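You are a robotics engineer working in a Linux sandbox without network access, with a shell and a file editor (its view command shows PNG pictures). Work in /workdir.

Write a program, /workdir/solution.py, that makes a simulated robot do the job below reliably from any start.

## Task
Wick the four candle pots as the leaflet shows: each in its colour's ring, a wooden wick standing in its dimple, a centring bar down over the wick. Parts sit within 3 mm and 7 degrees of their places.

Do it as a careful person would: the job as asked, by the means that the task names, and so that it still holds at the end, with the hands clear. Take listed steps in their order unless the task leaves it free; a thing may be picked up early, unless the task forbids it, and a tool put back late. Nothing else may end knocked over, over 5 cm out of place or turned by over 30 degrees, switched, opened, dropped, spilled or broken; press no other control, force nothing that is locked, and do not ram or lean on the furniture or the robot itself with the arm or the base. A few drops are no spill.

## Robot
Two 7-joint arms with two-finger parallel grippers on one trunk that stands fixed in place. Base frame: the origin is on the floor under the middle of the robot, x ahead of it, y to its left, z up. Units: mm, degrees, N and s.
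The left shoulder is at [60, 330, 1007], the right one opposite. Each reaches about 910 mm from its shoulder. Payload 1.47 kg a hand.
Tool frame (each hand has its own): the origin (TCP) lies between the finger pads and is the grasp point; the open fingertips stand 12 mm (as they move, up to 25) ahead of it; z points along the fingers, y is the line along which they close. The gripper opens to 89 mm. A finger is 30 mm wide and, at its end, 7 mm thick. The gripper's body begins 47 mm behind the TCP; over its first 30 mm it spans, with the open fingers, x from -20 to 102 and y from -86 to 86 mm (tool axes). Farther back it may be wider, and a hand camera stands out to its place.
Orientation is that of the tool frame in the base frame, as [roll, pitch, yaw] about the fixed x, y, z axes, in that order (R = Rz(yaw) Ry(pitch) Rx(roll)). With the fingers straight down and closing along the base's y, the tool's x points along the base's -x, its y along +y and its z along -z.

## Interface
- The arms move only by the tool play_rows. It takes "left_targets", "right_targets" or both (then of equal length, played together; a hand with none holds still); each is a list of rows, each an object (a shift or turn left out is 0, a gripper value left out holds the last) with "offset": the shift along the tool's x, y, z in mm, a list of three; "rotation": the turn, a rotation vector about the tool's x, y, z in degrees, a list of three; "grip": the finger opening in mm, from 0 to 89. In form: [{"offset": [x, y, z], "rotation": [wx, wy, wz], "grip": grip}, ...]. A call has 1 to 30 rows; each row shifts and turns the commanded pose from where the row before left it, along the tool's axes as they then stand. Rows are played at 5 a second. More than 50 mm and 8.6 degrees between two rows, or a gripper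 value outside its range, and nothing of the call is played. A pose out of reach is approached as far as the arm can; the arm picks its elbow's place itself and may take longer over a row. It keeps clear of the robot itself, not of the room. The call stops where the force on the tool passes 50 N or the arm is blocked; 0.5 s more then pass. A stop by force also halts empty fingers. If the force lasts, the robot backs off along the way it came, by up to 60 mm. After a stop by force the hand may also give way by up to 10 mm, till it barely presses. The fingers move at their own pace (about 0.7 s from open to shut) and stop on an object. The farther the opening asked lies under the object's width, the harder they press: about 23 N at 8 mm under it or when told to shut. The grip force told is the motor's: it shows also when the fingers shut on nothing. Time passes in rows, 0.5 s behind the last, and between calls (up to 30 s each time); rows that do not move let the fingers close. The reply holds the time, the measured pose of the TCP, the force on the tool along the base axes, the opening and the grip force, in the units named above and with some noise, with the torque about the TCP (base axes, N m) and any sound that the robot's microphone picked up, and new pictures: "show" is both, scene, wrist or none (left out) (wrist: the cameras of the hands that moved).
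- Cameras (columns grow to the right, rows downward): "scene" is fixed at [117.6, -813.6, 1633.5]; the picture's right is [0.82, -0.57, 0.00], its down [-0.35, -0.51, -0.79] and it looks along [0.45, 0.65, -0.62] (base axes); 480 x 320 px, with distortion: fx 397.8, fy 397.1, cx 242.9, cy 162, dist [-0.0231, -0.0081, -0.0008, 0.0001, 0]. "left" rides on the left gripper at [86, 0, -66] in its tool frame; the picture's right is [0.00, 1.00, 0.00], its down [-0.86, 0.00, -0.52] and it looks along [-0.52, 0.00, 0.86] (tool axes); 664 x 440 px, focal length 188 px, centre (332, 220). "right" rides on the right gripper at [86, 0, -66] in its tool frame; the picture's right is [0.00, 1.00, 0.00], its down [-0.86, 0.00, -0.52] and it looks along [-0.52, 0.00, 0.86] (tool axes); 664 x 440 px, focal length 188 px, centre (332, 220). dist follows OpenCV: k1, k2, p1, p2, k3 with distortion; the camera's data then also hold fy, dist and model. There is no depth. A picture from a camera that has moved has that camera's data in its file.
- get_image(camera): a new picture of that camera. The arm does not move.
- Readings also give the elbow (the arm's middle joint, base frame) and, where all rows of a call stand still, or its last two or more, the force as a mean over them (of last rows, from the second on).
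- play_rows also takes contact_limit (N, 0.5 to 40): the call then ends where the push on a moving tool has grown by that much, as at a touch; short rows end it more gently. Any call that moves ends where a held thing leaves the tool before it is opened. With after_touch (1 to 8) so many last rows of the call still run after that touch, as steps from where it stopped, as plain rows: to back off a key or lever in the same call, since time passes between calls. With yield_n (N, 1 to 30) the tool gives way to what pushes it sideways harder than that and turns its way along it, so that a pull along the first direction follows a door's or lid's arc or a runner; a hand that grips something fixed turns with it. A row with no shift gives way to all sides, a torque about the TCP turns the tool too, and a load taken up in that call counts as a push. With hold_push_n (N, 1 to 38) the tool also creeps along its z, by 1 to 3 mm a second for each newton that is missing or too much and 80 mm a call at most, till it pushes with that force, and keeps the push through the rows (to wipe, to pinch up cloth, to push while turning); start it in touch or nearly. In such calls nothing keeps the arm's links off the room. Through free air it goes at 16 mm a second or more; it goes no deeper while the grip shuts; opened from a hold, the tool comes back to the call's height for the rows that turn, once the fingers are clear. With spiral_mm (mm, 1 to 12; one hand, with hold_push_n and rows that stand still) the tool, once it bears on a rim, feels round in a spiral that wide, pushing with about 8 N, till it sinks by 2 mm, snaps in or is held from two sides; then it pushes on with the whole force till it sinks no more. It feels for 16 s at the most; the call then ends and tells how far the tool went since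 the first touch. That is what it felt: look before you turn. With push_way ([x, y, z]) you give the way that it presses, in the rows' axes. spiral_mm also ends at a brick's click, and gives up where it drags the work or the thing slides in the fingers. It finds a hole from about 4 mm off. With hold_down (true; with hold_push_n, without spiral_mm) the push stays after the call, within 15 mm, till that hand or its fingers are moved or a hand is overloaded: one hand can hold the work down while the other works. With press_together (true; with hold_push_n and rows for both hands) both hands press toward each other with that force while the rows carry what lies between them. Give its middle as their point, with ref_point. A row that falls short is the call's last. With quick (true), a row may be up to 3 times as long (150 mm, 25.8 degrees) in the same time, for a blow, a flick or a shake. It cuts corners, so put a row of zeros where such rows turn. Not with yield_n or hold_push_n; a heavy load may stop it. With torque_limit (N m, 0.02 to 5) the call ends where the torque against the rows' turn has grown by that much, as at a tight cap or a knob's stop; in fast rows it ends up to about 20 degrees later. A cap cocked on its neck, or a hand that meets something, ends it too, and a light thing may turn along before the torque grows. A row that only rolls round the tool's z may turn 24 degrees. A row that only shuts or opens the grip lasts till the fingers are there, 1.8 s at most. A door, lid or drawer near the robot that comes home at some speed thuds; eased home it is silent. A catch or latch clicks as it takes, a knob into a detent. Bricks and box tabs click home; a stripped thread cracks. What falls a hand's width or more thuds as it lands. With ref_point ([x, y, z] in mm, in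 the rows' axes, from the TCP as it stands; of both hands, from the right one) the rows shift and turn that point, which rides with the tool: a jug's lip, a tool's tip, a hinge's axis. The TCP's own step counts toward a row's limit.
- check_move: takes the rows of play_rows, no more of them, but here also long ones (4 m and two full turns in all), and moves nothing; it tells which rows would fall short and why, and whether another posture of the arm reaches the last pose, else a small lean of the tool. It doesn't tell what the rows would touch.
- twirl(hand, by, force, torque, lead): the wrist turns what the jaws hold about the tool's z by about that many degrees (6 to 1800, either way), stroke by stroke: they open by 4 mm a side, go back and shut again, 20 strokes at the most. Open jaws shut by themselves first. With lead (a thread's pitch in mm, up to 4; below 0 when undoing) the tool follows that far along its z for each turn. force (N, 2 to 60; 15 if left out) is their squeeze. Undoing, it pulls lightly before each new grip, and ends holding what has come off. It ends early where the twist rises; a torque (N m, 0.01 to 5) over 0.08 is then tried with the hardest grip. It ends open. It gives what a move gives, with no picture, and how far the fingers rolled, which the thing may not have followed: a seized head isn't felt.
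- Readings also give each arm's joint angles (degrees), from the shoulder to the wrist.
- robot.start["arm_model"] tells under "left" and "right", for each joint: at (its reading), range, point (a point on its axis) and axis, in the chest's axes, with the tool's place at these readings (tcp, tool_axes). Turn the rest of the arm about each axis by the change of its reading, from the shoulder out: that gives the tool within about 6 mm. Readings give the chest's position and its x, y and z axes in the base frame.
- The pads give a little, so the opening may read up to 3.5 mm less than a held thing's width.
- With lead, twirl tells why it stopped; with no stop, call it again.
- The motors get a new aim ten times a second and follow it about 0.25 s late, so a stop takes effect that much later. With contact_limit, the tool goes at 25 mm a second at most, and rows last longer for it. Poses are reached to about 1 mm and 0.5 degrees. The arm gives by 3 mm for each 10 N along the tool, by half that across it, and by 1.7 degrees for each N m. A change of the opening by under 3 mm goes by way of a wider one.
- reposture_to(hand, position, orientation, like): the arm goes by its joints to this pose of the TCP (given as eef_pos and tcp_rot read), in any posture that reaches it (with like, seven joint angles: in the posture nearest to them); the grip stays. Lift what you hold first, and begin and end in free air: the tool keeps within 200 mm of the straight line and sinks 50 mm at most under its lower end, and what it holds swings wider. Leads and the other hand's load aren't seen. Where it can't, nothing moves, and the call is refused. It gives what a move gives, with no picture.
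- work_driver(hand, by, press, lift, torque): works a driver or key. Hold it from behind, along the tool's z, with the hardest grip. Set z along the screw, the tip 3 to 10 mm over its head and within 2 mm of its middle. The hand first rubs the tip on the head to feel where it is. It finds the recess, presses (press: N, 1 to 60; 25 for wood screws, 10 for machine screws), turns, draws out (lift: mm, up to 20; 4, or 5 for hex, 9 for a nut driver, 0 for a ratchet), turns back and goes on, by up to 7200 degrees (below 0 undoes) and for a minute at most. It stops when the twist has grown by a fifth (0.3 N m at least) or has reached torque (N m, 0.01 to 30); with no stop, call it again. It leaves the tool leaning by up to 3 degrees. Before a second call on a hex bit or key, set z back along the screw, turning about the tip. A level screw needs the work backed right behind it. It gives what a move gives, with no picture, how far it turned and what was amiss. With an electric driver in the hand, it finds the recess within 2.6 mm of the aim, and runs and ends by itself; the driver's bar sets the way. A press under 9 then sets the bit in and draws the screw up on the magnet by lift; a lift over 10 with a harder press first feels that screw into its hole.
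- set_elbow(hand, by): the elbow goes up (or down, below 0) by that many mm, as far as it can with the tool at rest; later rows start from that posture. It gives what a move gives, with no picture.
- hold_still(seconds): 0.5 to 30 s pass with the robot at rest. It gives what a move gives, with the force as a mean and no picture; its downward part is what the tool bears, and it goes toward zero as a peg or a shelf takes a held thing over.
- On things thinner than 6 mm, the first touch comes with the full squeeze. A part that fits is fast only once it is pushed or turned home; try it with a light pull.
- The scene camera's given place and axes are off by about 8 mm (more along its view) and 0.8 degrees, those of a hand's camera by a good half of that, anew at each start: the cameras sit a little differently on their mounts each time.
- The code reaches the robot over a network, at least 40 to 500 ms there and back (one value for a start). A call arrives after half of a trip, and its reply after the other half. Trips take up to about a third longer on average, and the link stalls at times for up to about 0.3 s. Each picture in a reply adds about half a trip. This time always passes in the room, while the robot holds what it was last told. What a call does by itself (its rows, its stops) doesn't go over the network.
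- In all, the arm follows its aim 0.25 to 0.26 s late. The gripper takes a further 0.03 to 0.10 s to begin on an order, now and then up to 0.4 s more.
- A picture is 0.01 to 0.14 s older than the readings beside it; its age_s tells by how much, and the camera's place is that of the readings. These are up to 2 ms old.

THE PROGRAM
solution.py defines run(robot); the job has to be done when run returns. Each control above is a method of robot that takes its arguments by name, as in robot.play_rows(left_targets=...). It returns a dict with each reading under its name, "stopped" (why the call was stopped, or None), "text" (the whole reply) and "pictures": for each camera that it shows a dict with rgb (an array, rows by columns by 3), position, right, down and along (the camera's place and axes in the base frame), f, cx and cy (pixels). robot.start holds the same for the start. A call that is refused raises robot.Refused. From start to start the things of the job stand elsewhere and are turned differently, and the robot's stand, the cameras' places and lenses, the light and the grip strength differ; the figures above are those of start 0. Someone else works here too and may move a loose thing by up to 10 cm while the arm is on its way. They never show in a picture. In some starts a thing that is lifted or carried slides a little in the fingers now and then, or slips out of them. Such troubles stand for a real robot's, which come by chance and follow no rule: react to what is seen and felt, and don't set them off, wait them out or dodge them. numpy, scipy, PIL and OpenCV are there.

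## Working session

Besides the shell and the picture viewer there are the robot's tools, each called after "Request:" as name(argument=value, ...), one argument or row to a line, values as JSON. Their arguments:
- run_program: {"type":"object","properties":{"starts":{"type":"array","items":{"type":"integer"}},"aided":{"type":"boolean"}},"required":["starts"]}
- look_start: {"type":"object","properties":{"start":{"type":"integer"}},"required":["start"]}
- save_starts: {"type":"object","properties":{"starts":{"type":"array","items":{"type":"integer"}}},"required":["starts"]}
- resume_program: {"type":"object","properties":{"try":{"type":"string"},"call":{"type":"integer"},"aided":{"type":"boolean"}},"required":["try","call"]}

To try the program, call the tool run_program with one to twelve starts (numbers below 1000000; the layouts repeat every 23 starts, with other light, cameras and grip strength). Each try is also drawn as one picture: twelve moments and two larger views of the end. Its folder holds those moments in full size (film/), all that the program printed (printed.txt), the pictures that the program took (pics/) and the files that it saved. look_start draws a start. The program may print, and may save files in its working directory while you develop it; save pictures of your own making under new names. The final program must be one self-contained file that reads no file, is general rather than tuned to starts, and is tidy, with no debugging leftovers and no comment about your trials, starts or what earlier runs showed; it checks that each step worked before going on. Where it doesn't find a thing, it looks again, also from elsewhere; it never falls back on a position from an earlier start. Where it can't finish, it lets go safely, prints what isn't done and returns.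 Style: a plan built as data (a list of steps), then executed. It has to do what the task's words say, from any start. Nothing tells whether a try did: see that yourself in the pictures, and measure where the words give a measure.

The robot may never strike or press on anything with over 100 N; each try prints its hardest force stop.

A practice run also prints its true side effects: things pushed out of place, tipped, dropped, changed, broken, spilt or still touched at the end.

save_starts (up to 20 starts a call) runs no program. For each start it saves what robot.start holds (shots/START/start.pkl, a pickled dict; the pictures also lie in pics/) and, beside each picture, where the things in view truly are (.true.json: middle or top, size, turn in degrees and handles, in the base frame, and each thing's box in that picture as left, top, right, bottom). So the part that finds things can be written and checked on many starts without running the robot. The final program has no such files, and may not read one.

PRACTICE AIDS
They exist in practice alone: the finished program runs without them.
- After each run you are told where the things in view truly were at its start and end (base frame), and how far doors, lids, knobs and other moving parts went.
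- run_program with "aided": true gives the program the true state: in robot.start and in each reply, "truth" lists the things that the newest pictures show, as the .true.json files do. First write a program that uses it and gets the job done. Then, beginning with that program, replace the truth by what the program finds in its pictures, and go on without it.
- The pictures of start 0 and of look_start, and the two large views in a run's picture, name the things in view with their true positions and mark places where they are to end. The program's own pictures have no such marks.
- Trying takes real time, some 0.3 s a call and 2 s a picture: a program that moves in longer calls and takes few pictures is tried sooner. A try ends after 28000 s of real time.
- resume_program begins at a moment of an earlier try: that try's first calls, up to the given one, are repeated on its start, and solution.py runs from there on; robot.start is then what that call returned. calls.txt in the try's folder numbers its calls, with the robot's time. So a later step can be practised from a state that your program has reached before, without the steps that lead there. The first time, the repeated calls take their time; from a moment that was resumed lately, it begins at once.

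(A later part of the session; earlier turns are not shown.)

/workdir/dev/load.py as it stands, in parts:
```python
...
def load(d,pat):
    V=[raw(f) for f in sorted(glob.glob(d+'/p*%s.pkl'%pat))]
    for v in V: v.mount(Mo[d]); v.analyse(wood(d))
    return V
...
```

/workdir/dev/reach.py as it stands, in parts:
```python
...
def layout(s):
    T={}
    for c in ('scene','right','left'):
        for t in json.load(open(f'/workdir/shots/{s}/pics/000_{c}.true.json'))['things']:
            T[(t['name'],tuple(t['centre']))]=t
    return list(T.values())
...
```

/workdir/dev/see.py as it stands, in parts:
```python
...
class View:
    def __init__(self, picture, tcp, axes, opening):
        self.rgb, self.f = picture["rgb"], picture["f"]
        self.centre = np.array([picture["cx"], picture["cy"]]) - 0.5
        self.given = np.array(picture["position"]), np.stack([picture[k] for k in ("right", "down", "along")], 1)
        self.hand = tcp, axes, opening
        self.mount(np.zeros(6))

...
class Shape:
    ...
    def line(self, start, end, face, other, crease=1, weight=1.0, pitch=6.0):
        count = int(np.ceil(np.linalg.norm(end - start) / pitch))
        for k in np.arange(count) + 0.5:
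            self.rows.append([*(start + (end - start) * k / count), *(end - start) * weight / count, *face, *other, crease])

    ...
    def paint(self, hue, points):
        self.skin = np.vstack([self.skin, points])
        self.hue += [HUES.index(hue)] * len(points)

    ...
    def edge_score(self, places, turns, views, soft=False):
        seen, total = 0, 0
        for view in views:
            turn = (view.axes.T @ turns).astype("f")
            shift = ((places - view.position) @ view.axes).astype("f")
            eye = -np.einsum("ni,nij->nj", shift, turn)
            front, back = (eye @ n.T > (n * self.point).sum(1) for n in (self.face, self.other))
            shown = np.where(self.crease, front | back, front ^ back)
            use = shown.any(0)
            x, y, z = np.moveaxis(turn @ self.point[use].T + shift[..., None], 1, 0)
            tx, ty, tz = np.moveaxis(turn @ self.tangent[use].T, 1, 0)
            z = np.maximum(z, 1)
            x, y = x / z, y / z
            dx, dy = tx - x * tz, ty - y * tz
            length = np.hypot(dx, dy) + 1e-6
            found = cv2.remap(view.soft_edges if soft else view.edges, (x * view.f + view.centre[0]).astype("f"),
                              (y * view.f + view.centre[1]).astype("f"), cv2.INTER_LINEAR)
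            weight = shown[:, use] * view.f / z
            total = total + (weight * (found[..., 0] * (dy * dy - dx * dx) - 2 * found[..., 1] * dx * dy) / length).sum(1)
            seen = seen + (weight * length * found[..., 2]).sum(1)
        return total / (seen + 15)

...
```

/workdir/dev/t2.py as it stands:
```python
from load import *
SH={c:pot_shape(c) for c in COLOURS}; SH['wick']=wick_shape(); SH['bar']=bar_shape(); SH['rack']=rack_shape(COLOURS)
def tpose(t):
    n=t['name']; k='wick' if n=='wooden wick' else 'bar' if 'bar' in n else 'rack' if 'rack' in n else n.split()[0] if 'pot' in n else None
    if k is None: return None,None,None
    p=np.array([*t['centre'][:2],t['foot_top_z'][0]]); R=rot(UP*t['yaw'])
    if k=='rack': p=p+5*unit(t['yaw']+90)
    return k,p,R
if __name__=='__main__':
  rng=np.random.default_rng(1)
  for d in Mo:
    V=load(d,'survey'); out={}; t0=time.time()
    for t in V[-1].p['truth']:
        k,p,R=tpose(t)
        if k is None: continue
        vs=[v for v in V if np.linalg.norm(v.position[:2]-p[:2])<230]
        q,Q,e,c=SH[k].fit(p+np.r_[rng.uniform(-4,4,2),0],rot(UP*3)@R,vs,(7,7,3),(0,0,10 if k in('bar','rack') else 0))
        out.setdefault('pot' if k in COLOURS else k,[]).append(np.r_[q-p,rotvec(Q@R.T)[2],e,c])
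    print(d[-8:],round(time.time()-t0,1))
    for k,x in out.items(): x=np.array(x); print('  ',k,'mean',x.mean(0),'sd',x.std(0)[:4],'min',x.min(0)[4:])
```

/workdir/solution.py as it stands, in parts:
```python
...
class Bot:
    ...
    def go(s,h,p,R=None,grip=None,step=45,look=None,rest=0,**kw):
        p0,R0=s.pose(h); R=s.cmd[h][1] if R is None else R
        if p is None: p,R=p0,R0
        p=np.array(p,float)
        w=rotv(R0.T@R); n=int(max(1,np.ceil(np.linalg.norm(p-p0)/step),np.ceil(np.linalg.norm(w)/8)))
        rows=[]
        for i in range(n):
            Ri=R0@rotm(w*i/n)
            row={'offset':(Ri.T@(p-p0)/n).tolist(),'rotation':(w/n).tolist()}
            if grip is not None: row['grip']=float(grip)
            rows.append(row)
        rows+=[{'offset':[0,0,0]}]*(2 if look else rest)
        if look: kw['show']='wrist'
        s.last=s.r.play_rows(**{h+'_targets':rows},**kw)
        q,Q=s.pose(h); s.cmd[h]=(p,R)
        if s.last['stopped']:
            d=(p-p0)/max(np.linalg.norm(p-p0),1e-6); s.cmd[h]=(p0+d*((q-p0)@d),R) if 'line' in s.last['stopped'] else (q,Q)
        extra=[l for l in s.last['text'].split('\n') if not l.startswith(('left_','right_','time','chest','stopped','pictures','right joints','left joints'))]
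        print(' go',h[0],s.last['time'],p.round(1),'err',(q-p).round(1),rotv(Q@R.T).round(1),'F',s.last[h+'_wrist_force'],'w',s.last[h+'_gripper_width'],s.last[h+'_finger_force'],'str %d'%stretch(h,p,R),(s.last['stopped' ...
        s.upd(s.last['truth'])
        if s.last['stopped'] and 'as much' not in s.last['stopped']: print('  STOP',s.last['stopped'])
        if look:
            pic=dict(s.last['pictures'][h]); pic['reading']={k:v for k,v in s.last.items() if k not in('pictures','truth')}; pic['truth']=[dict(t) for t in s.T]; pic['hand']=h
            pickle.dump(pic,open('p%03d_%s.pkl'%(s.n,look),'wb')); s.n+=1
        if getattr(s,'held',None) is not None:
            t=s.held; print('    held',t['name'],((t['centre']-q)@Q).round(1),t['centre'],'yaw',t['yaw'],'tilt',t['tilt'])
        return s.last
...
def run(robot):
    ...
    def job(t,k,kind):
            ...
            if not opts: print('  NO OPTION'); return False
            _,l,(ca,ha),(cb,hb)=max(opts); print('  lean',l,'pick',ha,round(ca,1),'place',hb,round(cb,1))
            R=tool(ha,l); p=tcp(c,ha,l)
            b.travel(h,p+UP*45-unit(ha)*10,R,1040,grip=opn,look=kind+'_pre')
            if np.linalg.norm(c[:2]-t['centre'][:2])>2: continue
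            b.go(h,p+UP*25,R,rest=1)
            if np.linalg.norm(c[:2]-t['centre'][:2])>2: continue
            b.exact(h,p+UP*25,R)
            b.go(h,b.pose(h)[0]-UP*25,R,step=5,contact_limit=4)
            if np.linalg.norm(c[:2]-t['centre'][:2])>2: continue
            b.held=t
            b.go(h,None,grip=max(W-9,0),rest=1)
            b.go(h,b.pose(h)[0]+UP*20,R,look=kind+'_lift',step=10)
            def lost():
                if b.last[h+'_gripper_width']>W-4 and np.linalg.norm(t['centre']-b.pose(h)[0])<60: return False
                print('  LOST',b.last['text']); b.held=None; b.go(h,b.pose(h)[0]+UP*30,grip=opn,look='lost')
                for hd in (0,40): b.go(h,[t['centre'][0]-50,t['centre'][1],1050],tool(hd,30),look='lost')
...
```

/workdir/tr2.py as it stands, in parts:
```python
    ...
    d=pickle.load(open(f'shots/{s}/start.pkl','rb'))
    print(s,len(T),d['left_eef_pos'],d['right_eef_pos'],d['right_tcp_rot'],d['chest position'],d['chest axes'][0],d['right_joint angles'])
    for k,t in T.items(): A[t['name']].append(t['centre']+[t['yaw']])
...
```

```bash
cd /workdir && grep -h -i -m6 "short\|reach" runs/00[346]*/printed.txt | cut -c1-420 | head -14; grep -n "check_move" runs/00[3456]*/solution.py | cut -c1-260; cat dev/reach.py | head -30; cat > dev/t7.py <<'E'
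from t2 import *
d='/workdir/runs/008_start15'; V=load(d,'wick_done')+load(d,'wick_hover'); V.sort(key=lambda v:v.file); print([v.file[-20:] for v in V])
for t in V[-1].p['truth']:
    if t['name']=='wooden wick':
        k,p,R=tpose(t); print(t['centre'],t['tilt']); p[2]=927
        for vs in (V[-1:],V[-2:],V[1::2][-3:]):
            q,Q,e,c=SH[k].fit(p,np.eye(3),vs,(7,7,0),(12,12,0),stiff=.02); print('   ',q,(q+Q[:,2]*36),(q+Q[:,2]*72),np.degrees(np.arccos(Q[2,2])).round(1),round(float(e),2),c.round(2))
E
cd dev; python t7.py
```

```text
import json, numpy as np
S={'L':np.array([60,330,1007.]),'R':np.array([60,-330,1007.])}
def dist(h,p,z):
    d=np.array(p)-247*z-S[h]; a=d@z; r=np.linalg.norm(d-a*z); return np.hypot(a,r-76)
def layout(s):
    T={}
    for c in ('scene','right','left'):
        for t in json.load(open(f'/workdir/shots/{s}/pics/000_{c}.true.json'))['things']:
            T[(t['name'],tuple(t['centre']))]=t
    return list(T.values())
def zdir(head,lean):
    h,l=np.radians([head,lean]); return np.array([np.cos(h)*np.sin(l),np.sin(h)*np.sin(l),-np.cos(l)])
if __name__=='__main__':
  for s in range(23):
    T=layout(s); rack=[t for t in T if 'rack' in t['name']][0]
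    a=np.radians(rack['yaw']); u=np.array([np.cos(a),np.sin(a)]); n=np.array([-u[1],u[0]])
    out=''
    for k in range(4):
        c=np.array(rack['centre'][:2])+u*(k-1.5)*80+n*6
        for h,head in (('R',rack['yaw']+180),('R',rack['yaw']),('L',rack['yaw'])):
            ds=[]
            for l in range(0,55,5):
                z=zdir(head,l); hd=np.array([np.cos(np.radians(head)),np.sin(np.radians(head)),0])
                tip=np.array([*c,998.])-hd*10
                ds.append(dist(h,tip-20*z,z))
            ok=[l for l,d in zip(range(0,55,5),ds) if d<643]
            out+=f' {h}{"+" if head>0 else "-"}{min(ok) if ok else "x%d"%min(ds):<4}'
        out+=' |'
    print(s,rack['yaw'],out)
    out=''
['/p027_wick_hover.pkl', '5/p028_wick_done.pkl', '/p031_wick_hover.pkl', '5/p032_wick_done.pkl', '/p035_wick_hover.pkl', '5/p036_wick_done.pkl', '/p039_wick_hover.pkl', '5/p040_wick_done.pkl']
[708.0, -28.0, 964.0] 8
    [709.76 -21.54 927.  ] [702.33 -14.16 961.44] [694.89  -6.79 995.89] 16.9 0.39 0.8
    [710.53 -22.83 927.  ] [706.52 -24.57 962.73] [702.52 -26.31 998.47] 7.0 0.33 0.77
    [710.2  -25.72 927.  ] [706.64 -26.62 962.81] [703.09 -27.51 998.63] 5.8 0.33 0.75
[725.0, -188.0, 963.0] 0
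    [ 720.62 -185.18  927.  ] [ 722.49 -186.12  962.94] [ 724.36 -187.06  998.88] 3.3 0.39 0.88
    [ 720.41 -185.26  927.  ] [ 722.4  -186.29  962.93] [ 724.38 -187.31  998.86] 3.6 0.38 0.9
    [ 721.14 -186.05  927.  ] [ 722.75 -186.76  962.96] [ 724.36 -187.47  998.91] 2.8 0.23 0.43
[718.0, -106.0, 963.0] 0
    [ 717.22 -106.    927.  ] [ 717.56 -105.78  963.  ] [ 717.89 -105.57  999.  ] 0.6 0.37 0.91
    [ 717.01 -106.76  927.  ] [ 717.44 -106.2   962.99] [ 717.86 -105.64  998.99] 1.1 0.36 0.91
    [ 716.92 -106.35  927.  ] [ 717.43 -106.01  962.99] [ 717.94 -105.67  998.99] 1.0 0.34 0.96
[733.0, -266.0, 963.0] 0
    [ 732.81 -265.22  927.  ] [ 733.02 -265.64  963.  ] [ 733.24 -266.06  998.99] 0.8 0.35 0.14
    [ 733.39 -264.91  927.  ] [ 727.73 -266.73  962.5 ] [ 722.06 -268.55  998.01] 9.5 0.17 0.37
    [ 732.96 -266.4   927.  ] [ 733.12 -266.56  963.  ] [ 733.29 -266.71  999.  ] 0.4 0.09 0.04
```

```bash
cd /workdir && cat > dev/core.py <<'E'
"""Wick four candle pots: each pot into its ring, a wick into its dimple, a centring bar over the wick.

The hand camera is calibrated on the grain of the counter, and the parts are found by fitting their
edges and colours to its pictures. Every step is measured before and after, and redone if need be.
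Units are mm, degrees and N, in the robot's base frame.
"""
import itertools
from collections import namedtuple
from functools import lru_cache

import cv2
import numpy as np
from scipy.optimize import least_squares
from scipy.spatial.transform import Rotation

X, Y, UP = np.eye(3)
COUNTER = 910.0                              # height of the work top
WORK_AREA = (450, -680), (880, 330)          # corners of the part of it that is searched
TRAVEL_HEIGHT = 1045.0                       # the empty fingers clear all parts with the TCP this high
REACH = 642.0                                # longest usable way from shoulder to wrist
COLOURS = ("pink", "yellow", "green", "blue")
HUES = COLOURS + ("wick", "bar")
RING_PITCH = 80.0
ATTEMPTS = 8                                 # handlings allowed for one step

PLAN = [("survey",),
        *[("seat", kind, colour) for kind in ("pot", "wick", "bar") for colour in COLOURS],
        ("inspect",)]

# Hand poses are given as (x, y, z, heading, lean).
SURVEY = {"right": [(540, -470, 1100, 0, 30), (660, -420, 1080, -30, 35), (540, -200, 1090, 0, 30),
                    (600, -150, 1050, -55, 15), (640, -180, 1050, 10, 45), (600, -180, 1050, 70, 20),
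                    (550, 30, 1080, 20, 30), (640, 60, 1060, 30, 40)],
          "left": [(580, 90, 1060, -70, 15), (600, 30, 1090, -35, 30), (650, 80, 1050, -10, 42),
                   (600, 110, 1060, 20, 20)]}
WAY_OUT = {"right": [(450, -380, 1150, 0, 20)],
           "left": [(500, 60, 1170, -90, 0), (420, 100, 1250, -180, 0), (520, 170, 1470, -180, -60)]}


class Setback(Exception):
    """Something is not as expected; looking and trying again may mend it."""


# ---------------------------------------------------------------------------------------- geometry

def rot(vector):
    return Rotation.from_rotvec(np.radians(vector)).as_matrix()


def rotvec(matrix):
    return np.degrees(Rotation.from_matrix(matrix).as_rotvec())


def unit(heading):
    return np.array([np.cos(np.radians(heading)), np.sin(np.radians(heading)), 0.0])


def normed(vector):
    return vector / np.linalg.norm(vector)


def angle(a, b):
    return np.degrees(np.arccos(np.clip(a @ b, -1, 1)))


def level_distance(a, b):
    return np.linalg.norm((a - b)[..., :2], axis=-1)


def frame(z, y):
    """Axes with the given z, and y as near as can be to the given one."""
    y = normed(y - (y @ z) * z)
    return np.stack([np.cross(y, z), y, z], 1)


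def ramp(x, low, high):
    return np.clip((x - low) / (high - low), 0, 1)


def grid(*axes):
    return np.stack(np.meshgrid(*axes, indexing="ij"), -1).reshape(-1, len(axes)).astype(float)


def box_points(box, pitch):
    return grid(*[np.linspace(a, b, int(np.ceil(abs(b - a) / pitch)) + 1) for a, b in box])


def ring_points(radius, z, count):
    return np.array([unit(360 * k / count) * radius + UP * z for k in range(count)])


def round_points(inner, outer, z0, z1):
    points = box_points([(-outer, outer), (-outer, outer), (z0, z1)], 1.4)
    radius = np.hypot(points[:, 0], points[:, 1])
    return points[(radius >= inner) & (radius <= outer + 0.3)]


class Pose:
    def __init__(self, place, turn=np.eye(3)):
        self.place, self.turn = np.array(place, float), turn

    def __matmul__(self, other):
        if isinstance(other, Pose):
            return Pose(self @ other.place, self.turn @ other.turn)
        return self.place + other @ self.turn.T

    def inverse(self):
        return Pose(-self.place @ self.turn, self.turn.T)

    def shifted(self, shift):
        return Pose(self.place + shift, self.turn)

    def at_height(self, z):
        return self.shifted(UP * (z - self.place[2]))

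    def turned(self, vector, about):
        return Pose(about + rot(vector) @ (self.place - about), rot(vector) @ self.turn)

    @property
    def tilt(self):
        return angle(self.turn[:, 2], UP)


def hand_pose(x, y, z, heading, lean):
    """Fingers down, then leaning towards the heading, with the camera on that side."""
    return Pose([x, y, z], frame(-UP, unit(heading - 90)) @ rot(Y * lean))


def fingertip(opening):
    return np.interp(opening, [0, 8, 20, 40, 60, 75, 89], [24.6, 25.1, 25.4, 24.2, 21.3, 17.3, 12.2])


def finger_boxes(opening):
    t, h = fingertip(opening), opening / 2
    links = [(15, h, h + 7, t - 42, t), (10, h + 7, h + 13, t - 42, t - 16), (16, h, h + 17, t - 56, t - 41),
             (14, h + 17, h + 31, t - 68, t - 56), (10, h + 31, h + 45, t - 80, t - 66)]
    return [((-x, x), (side * y0, side * y1), (z0, z1)) for x, y0, y1, z0, z1 in links for side in (1, -1)]


@lru_cache
def hand_points(opening):
    palm, socket, camera = ((-20, 20), (-52, 52), (-54, -47)), ((-60, -35), (-20, 20), (-100, -93)), \
        ((70, 102), (-16, 16), (-72, -58))
    return np.vstack([box_points(box, 6) for box in finger_boxes(opening) + [palm, socket, camera]])


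# ------------------------------------------------------------------------------------------ seeing

class View:
    """A hand camera's picture with its geometry, colour classes and edges."""

    def __init__(self, picture, hand, opening):
        self.rgb, self.f = picture["rgb"], picture["f"]
        self.centre = np.array([picture["cx"], picture["cy"]]) - 0.5
        self.told = Pose(picture["position"], np.stack([picture[k] for k in ("right", "down", "along")], 1))
        self.camera, self.hand, self.opening = self.told, hand, opening

    def mount(self, error):
        self.camera = self.told @ Pose(error[:3], rot(error[3:]))

    def project(self, points):
        d = (points - self.camera.place) @ self.camera.turn
        return d[..., :2] / np.maximum(d[..., 2:], 1) * self.f + self.centre

    def pixels(self, points):
        u, v = np.moveaxis(self.project(points).round().astype(int), -1, 0)
        return v.clip(0, self.rgb.shape[0] - 1), u.clip(0, self.rgb.shape[1] - 1)

    def on_counter(self, pixels):
        rays = np.c_[(pixels - self.centre) / self.f, np.ones(len(pixels))] @ self.camera.turn.T
        return self.camera.place + rays * (COUNTER - self.camera.place[2]) / rays[:, 2:]

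    def chroma(self):
        light = np.log(cv2.GaussianBlur(self.rgb.astype("f"), (0, 0), 0.7) + 8)
        return light[..., :2] - light[..., 1:]

    def usual_chroma(self):
        return np.median(self.chroma()[:240].reshape(-1, 2), 0)

    def unhidden(self):
        """Where the gripper does not cover the picture."""
        free = np.zeros(self.rgb.shape[:2], "u1")
        free[3:345, 3:-3] = 1
        for box in finger_boxes(self.opening):
            outline = self.project(self.hand @ grid(*box))
            cv2.fillConvexPoly(free, cv2.convexHull(outline.round().astype("i")), 0)
        return cv2.erode(free, np.ones((5, 5))).astype("f")

    def analyse(self, wood):
        """Class the colours against the counter's wood, and map edges as doubled-angle vectors."""
        red, yellow = np.moveaxis(self.chroma() - wood, -1, 0)
        around = cv2.medianBlur((ramp(yellow, -0.03, 0.055) * 255).astype("u1"), 81) / 3000 - 0.03
        self.free = self.unhidden()
        self.hues = self.free * np.stack([
            ramp(red, 0.06, 0.16) * ramp(-yellow, 0, 0.06),
            ramp(yellow, 0.2, 0.34) * ramp(0.4 * yellow - red, -0.03, 0.03) * ramp(red, -0.16, -0.08),
            ramp(-red, 0.08, 0.16) * ramp(yellow, 0, 0.1),
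            ramp(-yellow, 0.2, 0.3) * ramp(-red, 0.08, 0.14),
            ramp(red, 0.07, 0.16) * ramp(yellow, 0.02, 0.1) * ramp(red - 0.4 * yellow, 0, 0.06),
            ramp(yellow - around, 0.02, 0.07) * ramp(yellow, 0.3, 0.22) * ramp(abs(red - yellow / 4), 0.08, 0.04),
        ]).astype("f")
        image = cv2.GaussianBlur(self.rgb.astype("f"), (0, 0), 0.8)
        level = cv2.GaussianBlur(image.mean(-1), (0, 0), 4) + 25
        channels = image @ np.array([[0.33, 1.5, 0], [0.33, -1.5, 2], [0.33, 0, -2]], "f")
        gx, gy = (cv2.Scharr(channels, -1, *d, scale=1 / 32) / level[..., None] for d in ((1, 0), (0, 1)))
        doubled = np.stack([(gx * gx - gy * gy).sum(-1), 2 * (gx * gy).sum(-1)], -1)
        strength = np.sqrt(np.linalg.norm(doubled, axis=-1)) + 1e-6
        ridge = (strength / cv2.dilate(strength, np.ones((3, 3)))) ** 2 * strength / (strength + 0.03)
        self.edges = np.dstack([doubled * (ridge * self.free / strength ** 2)[..., None], self.free]).astype("f")
        self.soft_edges = cv2.GaussianBlur(self.edges, (0, 0), 1.5)


def mount_error(views):
    """How the camera truly sits on the hand: the shift and turn that make the views agree on the wood grain."""
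    sift, features, pairs = cv2.SIFT_create(3000, contrastThreshold=0.004), [], []
    for view in views:
        xs, ys = np.arange(500, 860, 0.7), np.arange(-300, 300, 0.7) + view.camera.place[1]
        counter = grid(xs, ys, [COUNTER]).reshape(len(xs), len(ys), 3)
        pixels = view.project(counter).astype("f")
        flat = cv2.remap(cv2.cvtColor(view.rgb, cv2.COLOR_RGB2GRAY), pixels, None, cv2.INTER_CUBIC)
        wood = view.unhidden() * (np.linalg.norm(view.chroma() - view.usual_chroma(), axis=-1) < 0.07)
        usable = cv2.erode((cv2.remap(wood, pixels, None, cv2.INTER_LINEAR) > 0.5).astype("u1"), np.ones((15, 15)))
        keys, looks = sift.detectAndCompute(cv2.GaussianBlur(flat, (0, 0), 1.3), usable)
        if len(keys) > 1:
            features.append((view, counter[0, 0] + 0.7 * np.array([[k.pt[1], k.pt[0], 0] for k in keys]), looks))
    for (a, at_a, looks_a), (b, at_b, looks_b) in itertools.combinations(features, 2):
        found = [(m.queryIdx, m.trainIdx) for m, second in cv2.BFMatcher().knnMatch(looks_a, looks_b, k=2)
                 if m.distance < 0.75 * second.distance and level_distance(at_a[m.queryIdx], at_b[m.trainIdx]) < 30]
        if found:
            i, j = np.transpose(found)
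            pairs.append((a, a.project(at_a[i]), b, b.project(at_b[j])))
    if len(pairs) < 3:
        raise Setback("the views share too little to calibrate the camera")

    def mismatch(error):
        for view in views:
            view.mount(error)
        return np.concatenate([(a.on_counter(pa) - b.on_counter(pb))[:, :2].ravel() for a, pa, b, pb in pairs])

    error = np.zeros(6)
    for scale in (3, 1, 0.4):
        error = least_squares(mismatch, error, loss="cauchy", f_scale=scale).x
    if np.count_nonzero(abs(mismatch(error)) < 1) < 120:
        raise Setback("the camera's calibration does not settle")
    return error


def circle_edges(radius, z, face, wall, weight=1.0, at=0.0):
    """Edge samples, each a row of: point, weighted tangent, the two faces' normals, and whether it is a crease."""
    count = int(np.clip(1.5 * radius, 12, 36))
    return [[*(out * radius + UP * z + at), *np.cross(UP, out) * weight * 2 * np.pi * radius / count,
             *UP * face, *(out if wall else UP * face), 1] for out in ring_points(1, 0, count)]


def line_edges(start, end, face, other, crease, weight, pitch):
    count = int(np.ceil(np.linalg.norm(end - start) / pitch))
    return [[*(start + (end - start) * (k + 0.5) / count), *(end - start) * weight / count, *face, *other, crease]
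            for k in range(count)]


def tube_edges(radius, z0, z1, weight, facets):
    half = 180 / facets
    return [row for a in np.arange(facets) * 2 * half
            for row in line_edges(unit(a) * radius + UP * z0, unit(a) * radius + UP * z1,
                                  unit(a - half), unit(a + half), 0, weight, 9)]


def box_edges(middle, half, weight, pitch):
    rows = []
    for (along, p, q), (i, j) in itertools.product(((X, Y, UP), (Y, X, UP), (UP, X, Y)), grid([-1, 1], [-1, 1])):
        corner = middle + (i * p + j * q) * half
        faint = 0.4 if j * q[2] < 0 else 1
        rows += line_edges(corner - along * half, corner + along * half, i * p, j * q, 1, weight * faint, pitch)
    return rows


class Fit(namedtuple("Fit", "pose edge colour")):
    @property
    def score(self):
        return self.edge + 0.25 * self.colour


class Shape:
    """A thing's edges, coloured points and solid points in its own frame, to be matched with views."""

    def __init__(self, edges, paint, body):
        self.point, self.tangent, self.face, self.other, crease = np.split(np.array(edges, "f"), [3, 6, 9, 12], 1)
        self.crease = crease[:, 0] > 0
        self.skin = np.vstack(list(paint.values()))
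        self.hue = [HUES.index(hue) for hue, points in paint.items() for _ in points]
        self.body, self.middle = np.vstack(body), self.skin.mean(0)

    def colour_score(self, places, turns, views):
        points = places[:, None] + self.skin @ turns.transpose(0, 2, 1)
        seen, total = 0, 0
        for view in views:
            row, column = view.pixels(points)
            total = total + view.hues[self.hue, row, column].sum(1)
            seen = seen + view.free[row, column].sum(1)
        return total / np.maximum(seen, 0.5 * len(self.hue))

    def edge_score(self, places, turns, views, soft=False):
        seen, total = 0, 0
        for view in views:
            turn = (view.camera.turn.T @ turns).astype("f")
            shift = ((places - view.camera.place) @ view.camera.turn).astype("f")
            eye = -np.einsum("ni,nij->nj", shift, turn)
            front, back = (eye @ n.T > (n * self.point).sum(1) for n in (self.face, self.other))
            shown = np.where(self.crease, front | back, front ^ back)
            use = shown.any(0)
            x, y, z = np.moveaxis(turn @ self.point[use].T + shift[..., None], 1, 0)
            tx, ty, tz = np.moveaxis(turn @ self.tangent[use].T, 1, 0)
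            z = np.maximum(z, 1)
            x, y = x / z, y / z
            dx, dy = tx - x * tz, ty - y * tz
            length = np.hypot(dx, dy) + 1e-6
            u, v = (x * view.f + view.centre[0]).astype("f"), (y * view.f + view.centre[1]).astype("f")
            found = cv2.remap(view.soft_edges if soft else view.edges, u, v, cv2.INTER_LINEAR)
            weight = shown[:, use] * view.f / z
            aligned = found[..., 0] * (dy * dy - dx * dx) - 2 * found[..., 1] * dx * dy
            total = total + (weight * aligned / length).sum(1)
            seen = seen + (weight * length * found[..., 2]).sum(1)
        return total / (seen + 15)

    def fit(self, pose, views, shift, spin=(0, 0, 0), axes=np.eye(3), pivot=None, stiffness=0.0):
        """The best match within +-shift and +-spin (about the pivot) of a pose, along the given axes."""
        span, random = np.r_[shift, spin].astype(float), np.random.default_rng(0)
        pivot = self.middle if pivot is None else pivot

        def poses(steps):
            turns = rot(steps[:, 3:] @ axes.T) @ pose.turn
            return pose @ pivot + steps[:, :3] @ axes.T - turns @ pivot, turns

        count = int(np.clip(6 * np.prod(np.maximum(span / [1.5, 1.5, 1.5, 4, 4, 4], 1)), 200, 4000))
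        steps = np.vstack([np.zeros(6), random.uniform(-1, 1, (count, 6)) * span])
        scatter = np.minimum(span, [2.5, 2.5, 2.5, 5, 5, 5]) * 0.6
        for stage in range(11):
            places, turns = poses(steps)
            value = (self.edge_score(places, turns, views, stage < 2) + 0.25 * self.colour_score(places, turns, views)
                     - stiffness * ((steps / np.maximum(span, 1e-9)) ** 2).sum(1))
            best = steps[np.argsort(-value)[:12 if stage < 4 else 6]]
            noise = random.normal(size=(25 * (1 + np.count_nonzero(span) // 2), len(best), 6))
            steps = np.vstack([best, (best + noise * scatter * 0.72 ** stage).reshape(-1, 6).clip(-span, span)])
        places, turns = poses(best[:1])
        return Fit(Pose(places[0], turns[0]), self.edge_score(places, turns, views)[0],
                   self.colour_score(places, turns, views)[0])

    def resting(self, turn, x, y, z=COUNTER):
        """The pose with this turn whose middle is over (x, y) and whose lowest point is at z."""
        return Pose([x, y, z - (self.body @ turn[2]).min()] - turn @ self.middle * [1, 1, 0], turn)

    def search(self, views, area, turn, yaws, z=COUNTER, count=4):
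        """Fits at the places in an area where the thing, resting with this turn, best matches the colours."""
        (x0, y0), (x1, y1) = area
        spots = grid(np.arange(x0, x1, 4), np.arange(y0, y1, 4), [0])
        spots = spots[sum(view.free[view.pixels(spots + UP * (z + 20))] for view in views) >= 2]
        starts = [self.resting(rot(UP * yaw) @ turn, 0, 0, z) for yaw in yaws]
        values = np.array([self.colour_score(spots + s.place, s.turn[None], views) for s in starts])
        fits = []
        while len(fits) < count and values.max(initial=0) > 0.3:
            k, i = np.unravel_index(values.argmax(), values.shape)
            values[:, level_distance(spots, spots[i]) < 22] = 0
            nearest = sorted(views, key=lambda view: level_distance(view.camera.place, spots[i]))[:4]
            fits.append(self.fit(starts[k].shifted(spots[i]), nearest, (12, 12, 0), (0, 0, 25 * (len(yaws) > 1))))
            if fits[-1].edge > 0.38:
                values[:, level_distance(spots[:, None], fits[-1].pose @ self.skin).min(1) < 14] = 0
        return fits


# ------------------------------------------------------------------------------------------- parts

def pot_shape(colour):
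    edges = (circle_edges(27.8, 49.7, 1, True) + circle_edges(24.5, 49.7, 1, False)
             + circle_edges(27.3, 1, -1, True, 0.3) + tube_edges(27.9, 10, 49, 0.5, 24))
    skin = np.vstack([ring_points(25, 48, 12), ring_points(22, 14, 12)])
    return Shape(edges, {colour: skin}, [round_points(24.5, 27.8, 0, 50), round_points(0, 27.8, 0, 5)])


def wick_shape():
    edges = (circle_edges(12, 1, 1, True) + circle_edges(4.2, 71, 1, True, 2) + circle_edges(2.5, 72, 1, False, 2)
             + tube_edges(4.25, 10, 70, 1, 12))
    return Shape(edges, {"wick": grid([0], [0], range(14, 66, 5))},
                 [round_points(0, 12, 0, 2), round_points(0, 4.2, 0, 72)])


def bar_shape():
    edges = box_edges(UP * 9.5, np.array([37, 10, 4.5]), 1, 6) + circle_edges(5.2, 14, 1, False, 2)
    edges += circle_edges(5.2, 9, -1, False) + circle_edges(9, 5, -1, False, 0.5)
    boxes = [((-37, 37), (-10, 10), (5, 14)), ((-24, -11), (-10, 10), (0, 5)), ((11, 24), (-10, 10), (0, 5))]
    return Shape(edges, {"bar": grid([-33, -25, -17, -10, 10, 17, 25, 33], [-6, 6], [11])},
                 [box_points(box, 1.4) for box in boxes])


def ring_place(colour):
    return X * RING_PITCH * (COLOURS.index(colour) - 1.5)


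def rack_shape():
    edges, body = box_edges(np.array([0, -5, 6]), np.array([165, 47, 6]), 0.3, 16), []
    for at in map(ring_place, COLOURS):
        edges += circle_edges(34.3, 21, 1, True, 1, at) + circle_edges(29, 18, 1, False, 0.5, at)
        body.append(round_points(29.5, 34.3, 20, 21) + at)
    body += [box_points(((-165, 165), (-52, 42), (z, z)), 1.4) for z in (0, 12)]
    return Shape(edges, {colour: ring_points(32, 20, 12) + ring_place(colour) for colour in COLOURS}, body)


# height: of the part; seat: of its base over the counter when seated; hover: lift that clears its seat;
# slack: how high over its seat it may be let go; lean: the hand's preferred lean; edge: least edge score that
# counts as seen; rests: the turns in which it lies still, each with the yaws that look different.
Kind = namedtuple("Kind", "name height seat hover slack lean edge rests")
ALL_WAYS, HALF_WAYS = range(0, 360, 15), range(0, 180, 15)
KINDS = {
    "rack": Kind("rack", 21, 0, 0, 0, 0, 0.3, [(np.eye(3), range(0, 360, 10))]),
    "pot": Kind("pot", 50, 12, 17, 7.5, 25, 0.36, [(np.eye(3), [0]), (rot(-Y * 90), ALL_WAYS), (rot(Y * 180), [0])]),
    "wick": Kind("wick", 72, 17, 54, 9, 15, 0.24, [(np.eye(3), [0]), (rot(-Y * 96.3), ALL_WAYS)]),
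    "bar": Kind("bar", 14, 57, 37, 7.5, 25, 0.33,
                [(np.eye(3), HALF_WAYS), (rot(-Y * 90) @ rot(UP * 90), ALL_WAYS), (rot(X * 180), HALF_WAYS)]),
}


class Part:
    def __init__(self, kind, shape, colour=None):
        self.kind, self.shape, self.colour = KINDS[kind], shape, colour
        self.name = f"{colour} {kind}" if colour else kind
        self.pose = None                     # where it was last seen
        self.doubted = True                  # it has to be looked for before it is handled

    @property
    def top(self):
        return self.pose @ (UP * self.kind.height)

    @property
    def middle(self):
        return self.pose @ self.shape.middle

    def grips(self):
        """Ways to take the part as it lies: (hand pose, width between the fingers)."""
        pose, axis = self.pose, self.pose.turn[:, 2]
        if self.kind.name == "bar":
            pinch, pad = pose @ (UP * 9.5), (0, 0)
            ways = [(side * pose.turn[:, i], width) for i, width in enumerate((74, 20)) for side in (1, -1)
                    if abs(pose.turn[2, i]) < 0.5]
        else:
            width, height, pad = {"pot": (56, 25 + 11 * axis[2], (0, 12)),
                                  "wick": (8, 40 + 20 * ramp(axis[2], 0, 0.6), (4, 5))}[self.kind.name]
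            pinch = pose @ (UP * height)
            ways = [(frame(axis, way)[:, 1], width) for way in ring_points(1, 0, 36) if abs(way @ axis) < 0.13]
        floor = (pose @ self.shape.body)[:, 2].min() + 2.6
        for (closing, width), lean in itertools.product(ways, range(-40, 56, 5)):
            turn = frame(normed(closing * closing[2] - UP), closing) @ rot(Y * lean)
            tip, corners = fingertip(width), grid([-15, 15], [0], [fingertip(width)]) @ turn[2]
            tcp = pinch - turn @ [pad[0], 0, tip - pad[1]]
            if self.kind.name == "bar" or tcp[2] + corners.min() < floor:
                tcp = pinch - turn @ [-15 * np.clip(lean / 35, -1, 1), 0, tip]
                tcp[2] = floor - corners.min()
            yield Pose(tcp, turn), width

    def held_by(self, hand):
        """Its pose in a hand whose closing fingers have centred and squared it."""
        held = hand.inverse() @ self.pose
        if self.kind.name == "bar":
            axis = held.turn[:, abs(held.turn[1]).argmax()]
            square = Y * np.sign(axis[1])
        else:
            axis = held.turn[:, 2]
            square = normed(axis * [1, 0, 1])
        held = held.turned(np.degrees(np.cross(axis, square)), held @ self.shape.middle)
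        return held.shifted(-Y * held.place[1])


# ---------------------------------------------------------------------------------------- planning

class Relief:
    """Height map of the things on the counter, widened by several margins."""
    MARGINS, CELL, CORNER, SIZE = (1.5, 3, 4.5, 7.5, 15), 1.5, np.array([350, -800]), (440, 860)

    def __init__(self, parts):
        heights = np.full(self.SIZE, COUNTER, "f")
        for part in parts:
            points = part.pose @ part.shape.body
            np.maximum.at(heights, self.cells(points), points[:, 2])
        self.maps = [cv2.dilate(heights, cv2.getStructuringElement(cv2.MORPH_ELLIPSE, (round(2 * m / self.CELL) + 1,) * 2))
                     for m in self.MARGINS]

    def cells(self, points):
        return tuple(((points[:, :2] - self.CORNER) / self.CELL).round().astype(int).clip(0, np.array(self.SIZE) - 1).T)

    def margin(self, points):
        """Sideways room round these points and all the way up from them."""
        cells = self.cells(points)
        return max([m for m, heights in zip(self.MARGINS, self.maps) if (points[:, 2] > heights[cells] + 1).all()] + [0])

    def lift(self, points):
        """How far these points must rise to pass over everything with the widest margin."""
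        return (self.maps[-1][self.cells(points)] - points[:, 2]).max()


# A place to set a part down: where its base goes, the ways its axis may point, the ways the fingers may close.
Site = namedtuple("Site", "place axes closings seat")
# The hand hovers at entry, comes straight down and ends at pose.
Release = namedtuple("Release", "merit site entry pose")
Grip = namedtuple("Grip", "merit arm pose width")


def open_for(width):
    return min(width + (15 if width > 40 else 18), 89)


def merit(arm, hand, opening, relief, headroom):
    """How well a hand pose suits, or -inf where it is out of reach or cramped."""
    stretch, heading = arm.stretch(hand.shifted(UP * headroom)), arm.heading(hand.turn) * arm.sign
    if stretch > REACH or not -135 < heading < 150 or hand.turn[2, 2] > -0.5:
        return -np.inf
    margin = relief.margin(hand @ hand_points(opening))
    return min(margin, 7.5) - 0.1 * max(stretch - 625, 0) - 0.015 * abs(heading - 10) if margin else -np.inf


def best_release(arm, part, held, width, site, relief):
    """The best way to set down at a site a part that lies so in the hand, or None."""
    options, hover = [], part.kind.hover if site.seat else 15
    in_hand = frame(held.turn[:, 2], Y).T
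    for axis, closing in itertools.product(site.axes, site.closings):
        turn, level_turn = (frame(z, closing) @ in_hand for z in (axis, site.axes[0]))
        pivot = UP * part.kind.height / 2
        pose, level = (Pose(site.place + site.axes[0] * pivot[2] - t @ (held @ pivot), t) for t in (turn, level_turn))
        threaded = site.seat and part.kind.name == "bar"
        value = merit(arm, pose, width + 9, relief, 8 if threaded else hover) - 0.5 * angle(axis, site.axes[0])
        if value == -np.inf:
            continue
        # A bar that is far out goes onto its wick with the hand turned to the front, and is then swung in line.
        for twist in range(0, 91 if threaded else 1, 5):
            entry = level.turned(-UP * twist * np.sign(arm.heading(turn)), site.place).shifted(UP * hover)
            if arm.stretch(entry) <= REACH - 4 * threaded:
                options.append(Release(value - 0.02 * twist, site, entry, pose))
                break
    return max(options, key=lambda option: option.merit, default=None)


# ------------------------------------------------------------------------------------------ moving

class Arm:
    def __init__(self, robot, side):
        self.robot, self.side, self.sign = robot, side, 1 if side == "right" else -1
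        self.shoulder = np.add(robot.start["chest position"], robot.start["arm_model"][side]["point"][0])
        self.mount = self.wood = None        # the camera's calibration
        self.part = self.held = None         # what it holds, and how that lies in the hand
        self.width = 0
        self.read(robot.start)

    def read(self, reply):
        turn = Rotation.from_euler("xyz", reply[f"{self.side}_tcp_rot"], degrees=True).as_matrix()
        self.pose, self.opening = Pose(reply[f"{self.side}_eef_pos"], turn), reply[f"{self.side}_gripper_width"]
        self.force = np.array(reply.get(f"{self.side}_mean force", reply[f"{self.side}_wrist_force"]))
        self.reply = reply

    def heading(self, turn):
        """The hand's heading, unwound the way this wrist can turn."""
        return ((np.degrees(np.arctan2(turn[0, 1], -turn[1, 1])) * self.sign + 165) % 360 - 165) * self.sign

    def stretch(self, hand):
        """How far the arm must extend for a hand pose."""
        z = hand.turn[:, 2]
        wrist = hand.place - 247 * z - self.shoulder
        return np.hypot(wrist @ z, np.linalg.norm(wrist - (wrist @ z) * z) - 76)

    def within_reach(self, hand):
        back = normed((self.shoulder - hand.place) * [1, 1, 0])
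        for _ in range(100):
            if self.stretch(hand) > REACH:
                hand = hand.shifted(4 * back)
        return hand

    def path(self, start, end, pace=36):
        """Poses along a straight way for the hand, or for what it holds."""
        pivot = self.held @ self.part.shape.middle if self.part else np.zeros(3)
        h0, h1 = self.heading(start.turn), self.heading(end.turn)
        first = rot(-UP * h0) @ start.turn
        tilt, way = rotvec(rot(-UP * h1) @ end.turn @ first.T), end @ pivot - start @ pivot
        count = int(np.ceil(max(np.linalg.norm(way) / pace, np.linalg.norm(abs(tilt) + UP * abs(h1 - h0)) / 8, 1)))
        turns = [(t, rot(UP * (h0 + (h1 - h0) * t)) @ rot(tilt * t) @ first) for t in np.linspace(0, 1, count + 1)]
        return [Pose(start @ pivot + way * t - turn @ pivot, turn) for t, turn in turns]

    def play(self, rows, **options):
        self.read(self.robot.play_rows(**{f"{self.side}_targets": rows}, **options))
        if self.part and self.opening < self.width - 4.5:
            raise Setback(f"the {self.part.name} slipped out of the fingers")

    def move(self, hand, grip=None, guard=None, pace=36):
        """Go to a pose. With a guard (N), go gently and tell whether a touch ended the move."""
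        poses = self.path(self.pose, hand, 4 if guard else pace)
        steps = [a.inverse() @ b for a, b in zip(poses, poses[1:])]
        rows = [{"offset": step.place.tolist(), "rotation": rotvec(step.turn).tolist()} for step in steps]
        if grip is not None:
            rows[0]["grip"] = float(grip)
        for k in range(0, len(rows), 30):
            self.play(rows[k:k + 30], **({"contact_limit": guard} if guard else {}))
            if self.reply["stopped"]:
                break
        off = self.pose.inverse() @ hand
        arrived = np.linalg.norm(off.place) < 6 and np.linalg.norm(rotvec(off.turn)) < 4
        if not arrived and not (guard and self.reply["stopped"]):
            raise Setback(f"the {self.side} arm fell short: {self.reply['stopped']}")
        return bool(self.reply["stopped"])

    def aim(self, hand):
        """Correct the small error that a move leaves."""
        for _ in range(3):
            if level_distance(self.pose.place, hand.place) > 0.5 or abs(self.pose.place[2] - hand.place[2]) > 1.5:
                self.move(hand)

    def set_fingers(self, opening):
        self.play([{"grip": float(opening)}, {"offset": [0, 0, 0]}])

    def look(self):
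        self.play([{"offset": [0, 0, 0]}] * 2, show="wrist")
        view = View(self.reply["pictures"][self.side], self.pose, self.opening)
        if self.mount is not None:
            view.mount(self.mount)
            view.analyse(self.wood)
        return view

    def travel(self, hand, height=TRAVEL_HEIGHT, grip=None):
        """Up to a height, across, and down to a pose."""
        if self.pose.place[2] < height - 3:
            self.move(self.within_reach(self.pose.at_height(height)))
        if hand.place[2] < height - 3:
            self.move(self.within_reach(hand.at_height(height)), grip)
        self.move(hand, grip)


# ----------------------------------------------------------------------------------------- the job

class Job:
    def __init__(self, robot):
        self.robot = robot
        self.right, self.left = Arm(robot, "right"), Arm(robot, "left")
        self.arm = self.right                # the arm that is over the counter
        self.rack = Part("rack", rack_shape())
        wick, bar = wick_shape(), bar_shape()
        self.parts = [part for colour in COLOURS
                      for part in (Part("pot", pot_shape(colour), colour), Part("wick", wick), Part("bar", bar))]
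        self.seated = {}                     # (kind, colour) -> part

    def relief(self, without=None):
        return Relief([part for part in [self.rack] + self.parts if part.pose and part is not without])

    def withdraw(self):
        for pose in WAY_OUT[self.arm.side]:
            self.arm.travel(hand_pose(*pose))

    def use(self, arm):
        if arm is not self.arm:
            self.withdraw()
            self.arm = arm
            for pose in WAY_OUT[arm.side][-2::-1]:
                arm.move(hand_pose(*pose))
        if arm.mount is None:
            self.overview()

    # Finding things.

    def views_from(self, poses):
        arm, views = self.arm, []
        height = TRAVEL_HEIGHT + (arm.part.kind.height if arm.part else 0)
        for pose in poses:
            arm.travel(arm.within_reach(pose.at_height(max(height, pose.place[2]))), height, None if arm.part else 89)
            views.append(arm.look())
        return views

    def overview(self, shift=0):
        """Views of the whole work area; the first ones of a camera also calibrate it."""
        arm = self.arm
        views = self.views_from([hand_pose(*pose).shifted(shift) for pose in SURVEY[arm.side]])
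        if arm.mount is None:
            arm.mount, arm.wood = mount_error(views), np.median([view.usual_chroma() for view in views], 0)
            for view in views:
                view.analyse(arm.wood)
        return views

    def views_round(self, place, offsets=((-70, -55), (-30, 0), (-70, 55))):
        x, y = np.clip(place[:2], (520, -600), (780, 220))
        heading = 15 * self.arm.sign
        return self.views_from([hand_pose(x, y, 0, heading, 30).shifted(rot(UP * heading) @ [a, b, 0]) for a, b in offsets])

    def identify(self, part, views, area, rests=1, heights=(0,), spots=1):
        """Take the best match in an area that is not another known part."""
        others = [other.middle for other in self.parts if other is not part and other.shape is part.shape
                  and not other.doubted]
        fits = [fit for (turn, yaws), z in itertools.product(part.kind.rests[:rests], heights)
                for fit in part.shape.search(views, area, turn, yaws, COUNTER + z, 3 * spots + len(others))]
        fits = [fit for fit in sorted(fits, key=lambda fit: -fit.score)
                if all(np.linalg.norm(fit.pose @ part.shape.middle - other) > 14 for other in others)]
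        if rests > 1:
            fits += [part.shape.fit(fit.pose, views, (8, 8, 8), (20, 20, 10)) for fit in fits[:5]]
            fits.sort(key=lambda fit: 0.04 * (fit not in fits[:-5]) - fit.score)
        for fit in fits:
            if fit.edge > part.kind.edge + 0.06 and fit.colour > 0.4:
                self.update(part, fit.pose)
                return True
        return False

    def update(self, part, pose):
        if part is self.rack and part.pose:
            for rider in self.seated.values():
                rider.pose = pose @ part.pose.inverse() @ rider.pose
        part.pose, part.doubted = pose, False

    def find(self, part):
        """Look for a part round where it was last, then all over the counter."""
        rests = len(part.kind.rests)
        for offsets in (((-70, -55), (-30, 0), (-70, 55)), ((-20, 70), (-100, 0), (-20, -70))) if part.pose else ():
            middle = part.middle
            views, area = self.views_round(middle, offsets), (middle[:2] - 140, middle[:2] + 140)
            if self.identify(part, views, area, rests, (0,) if part is self.rack else (0, 18, 62)):
                return
        if not self.arm.part:
            self.use(self.right)
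        if not self.identify(part, self.overview(np.array([15, -35, 10])), WORK_AREA, rests):
            raise Setback(f"the {part.name} is nowhere to be seen")

    def survey(self):
        self.left.move(hand_pose(*WAY_OUT["left"][-1]))
        for shift in ((0, 0, 0), (20, 40, 15), (-20, -40, 0)):
            try:
                views = self.overview(np.array(shift))
            except Setback as setback:
                print(f"  {setback}")
                continue
            if all([self.identify(part, views, WORK_AREA) for part in [self.rack] + self.parts if part.doubted]):
                break
        return not self.rack.doubted

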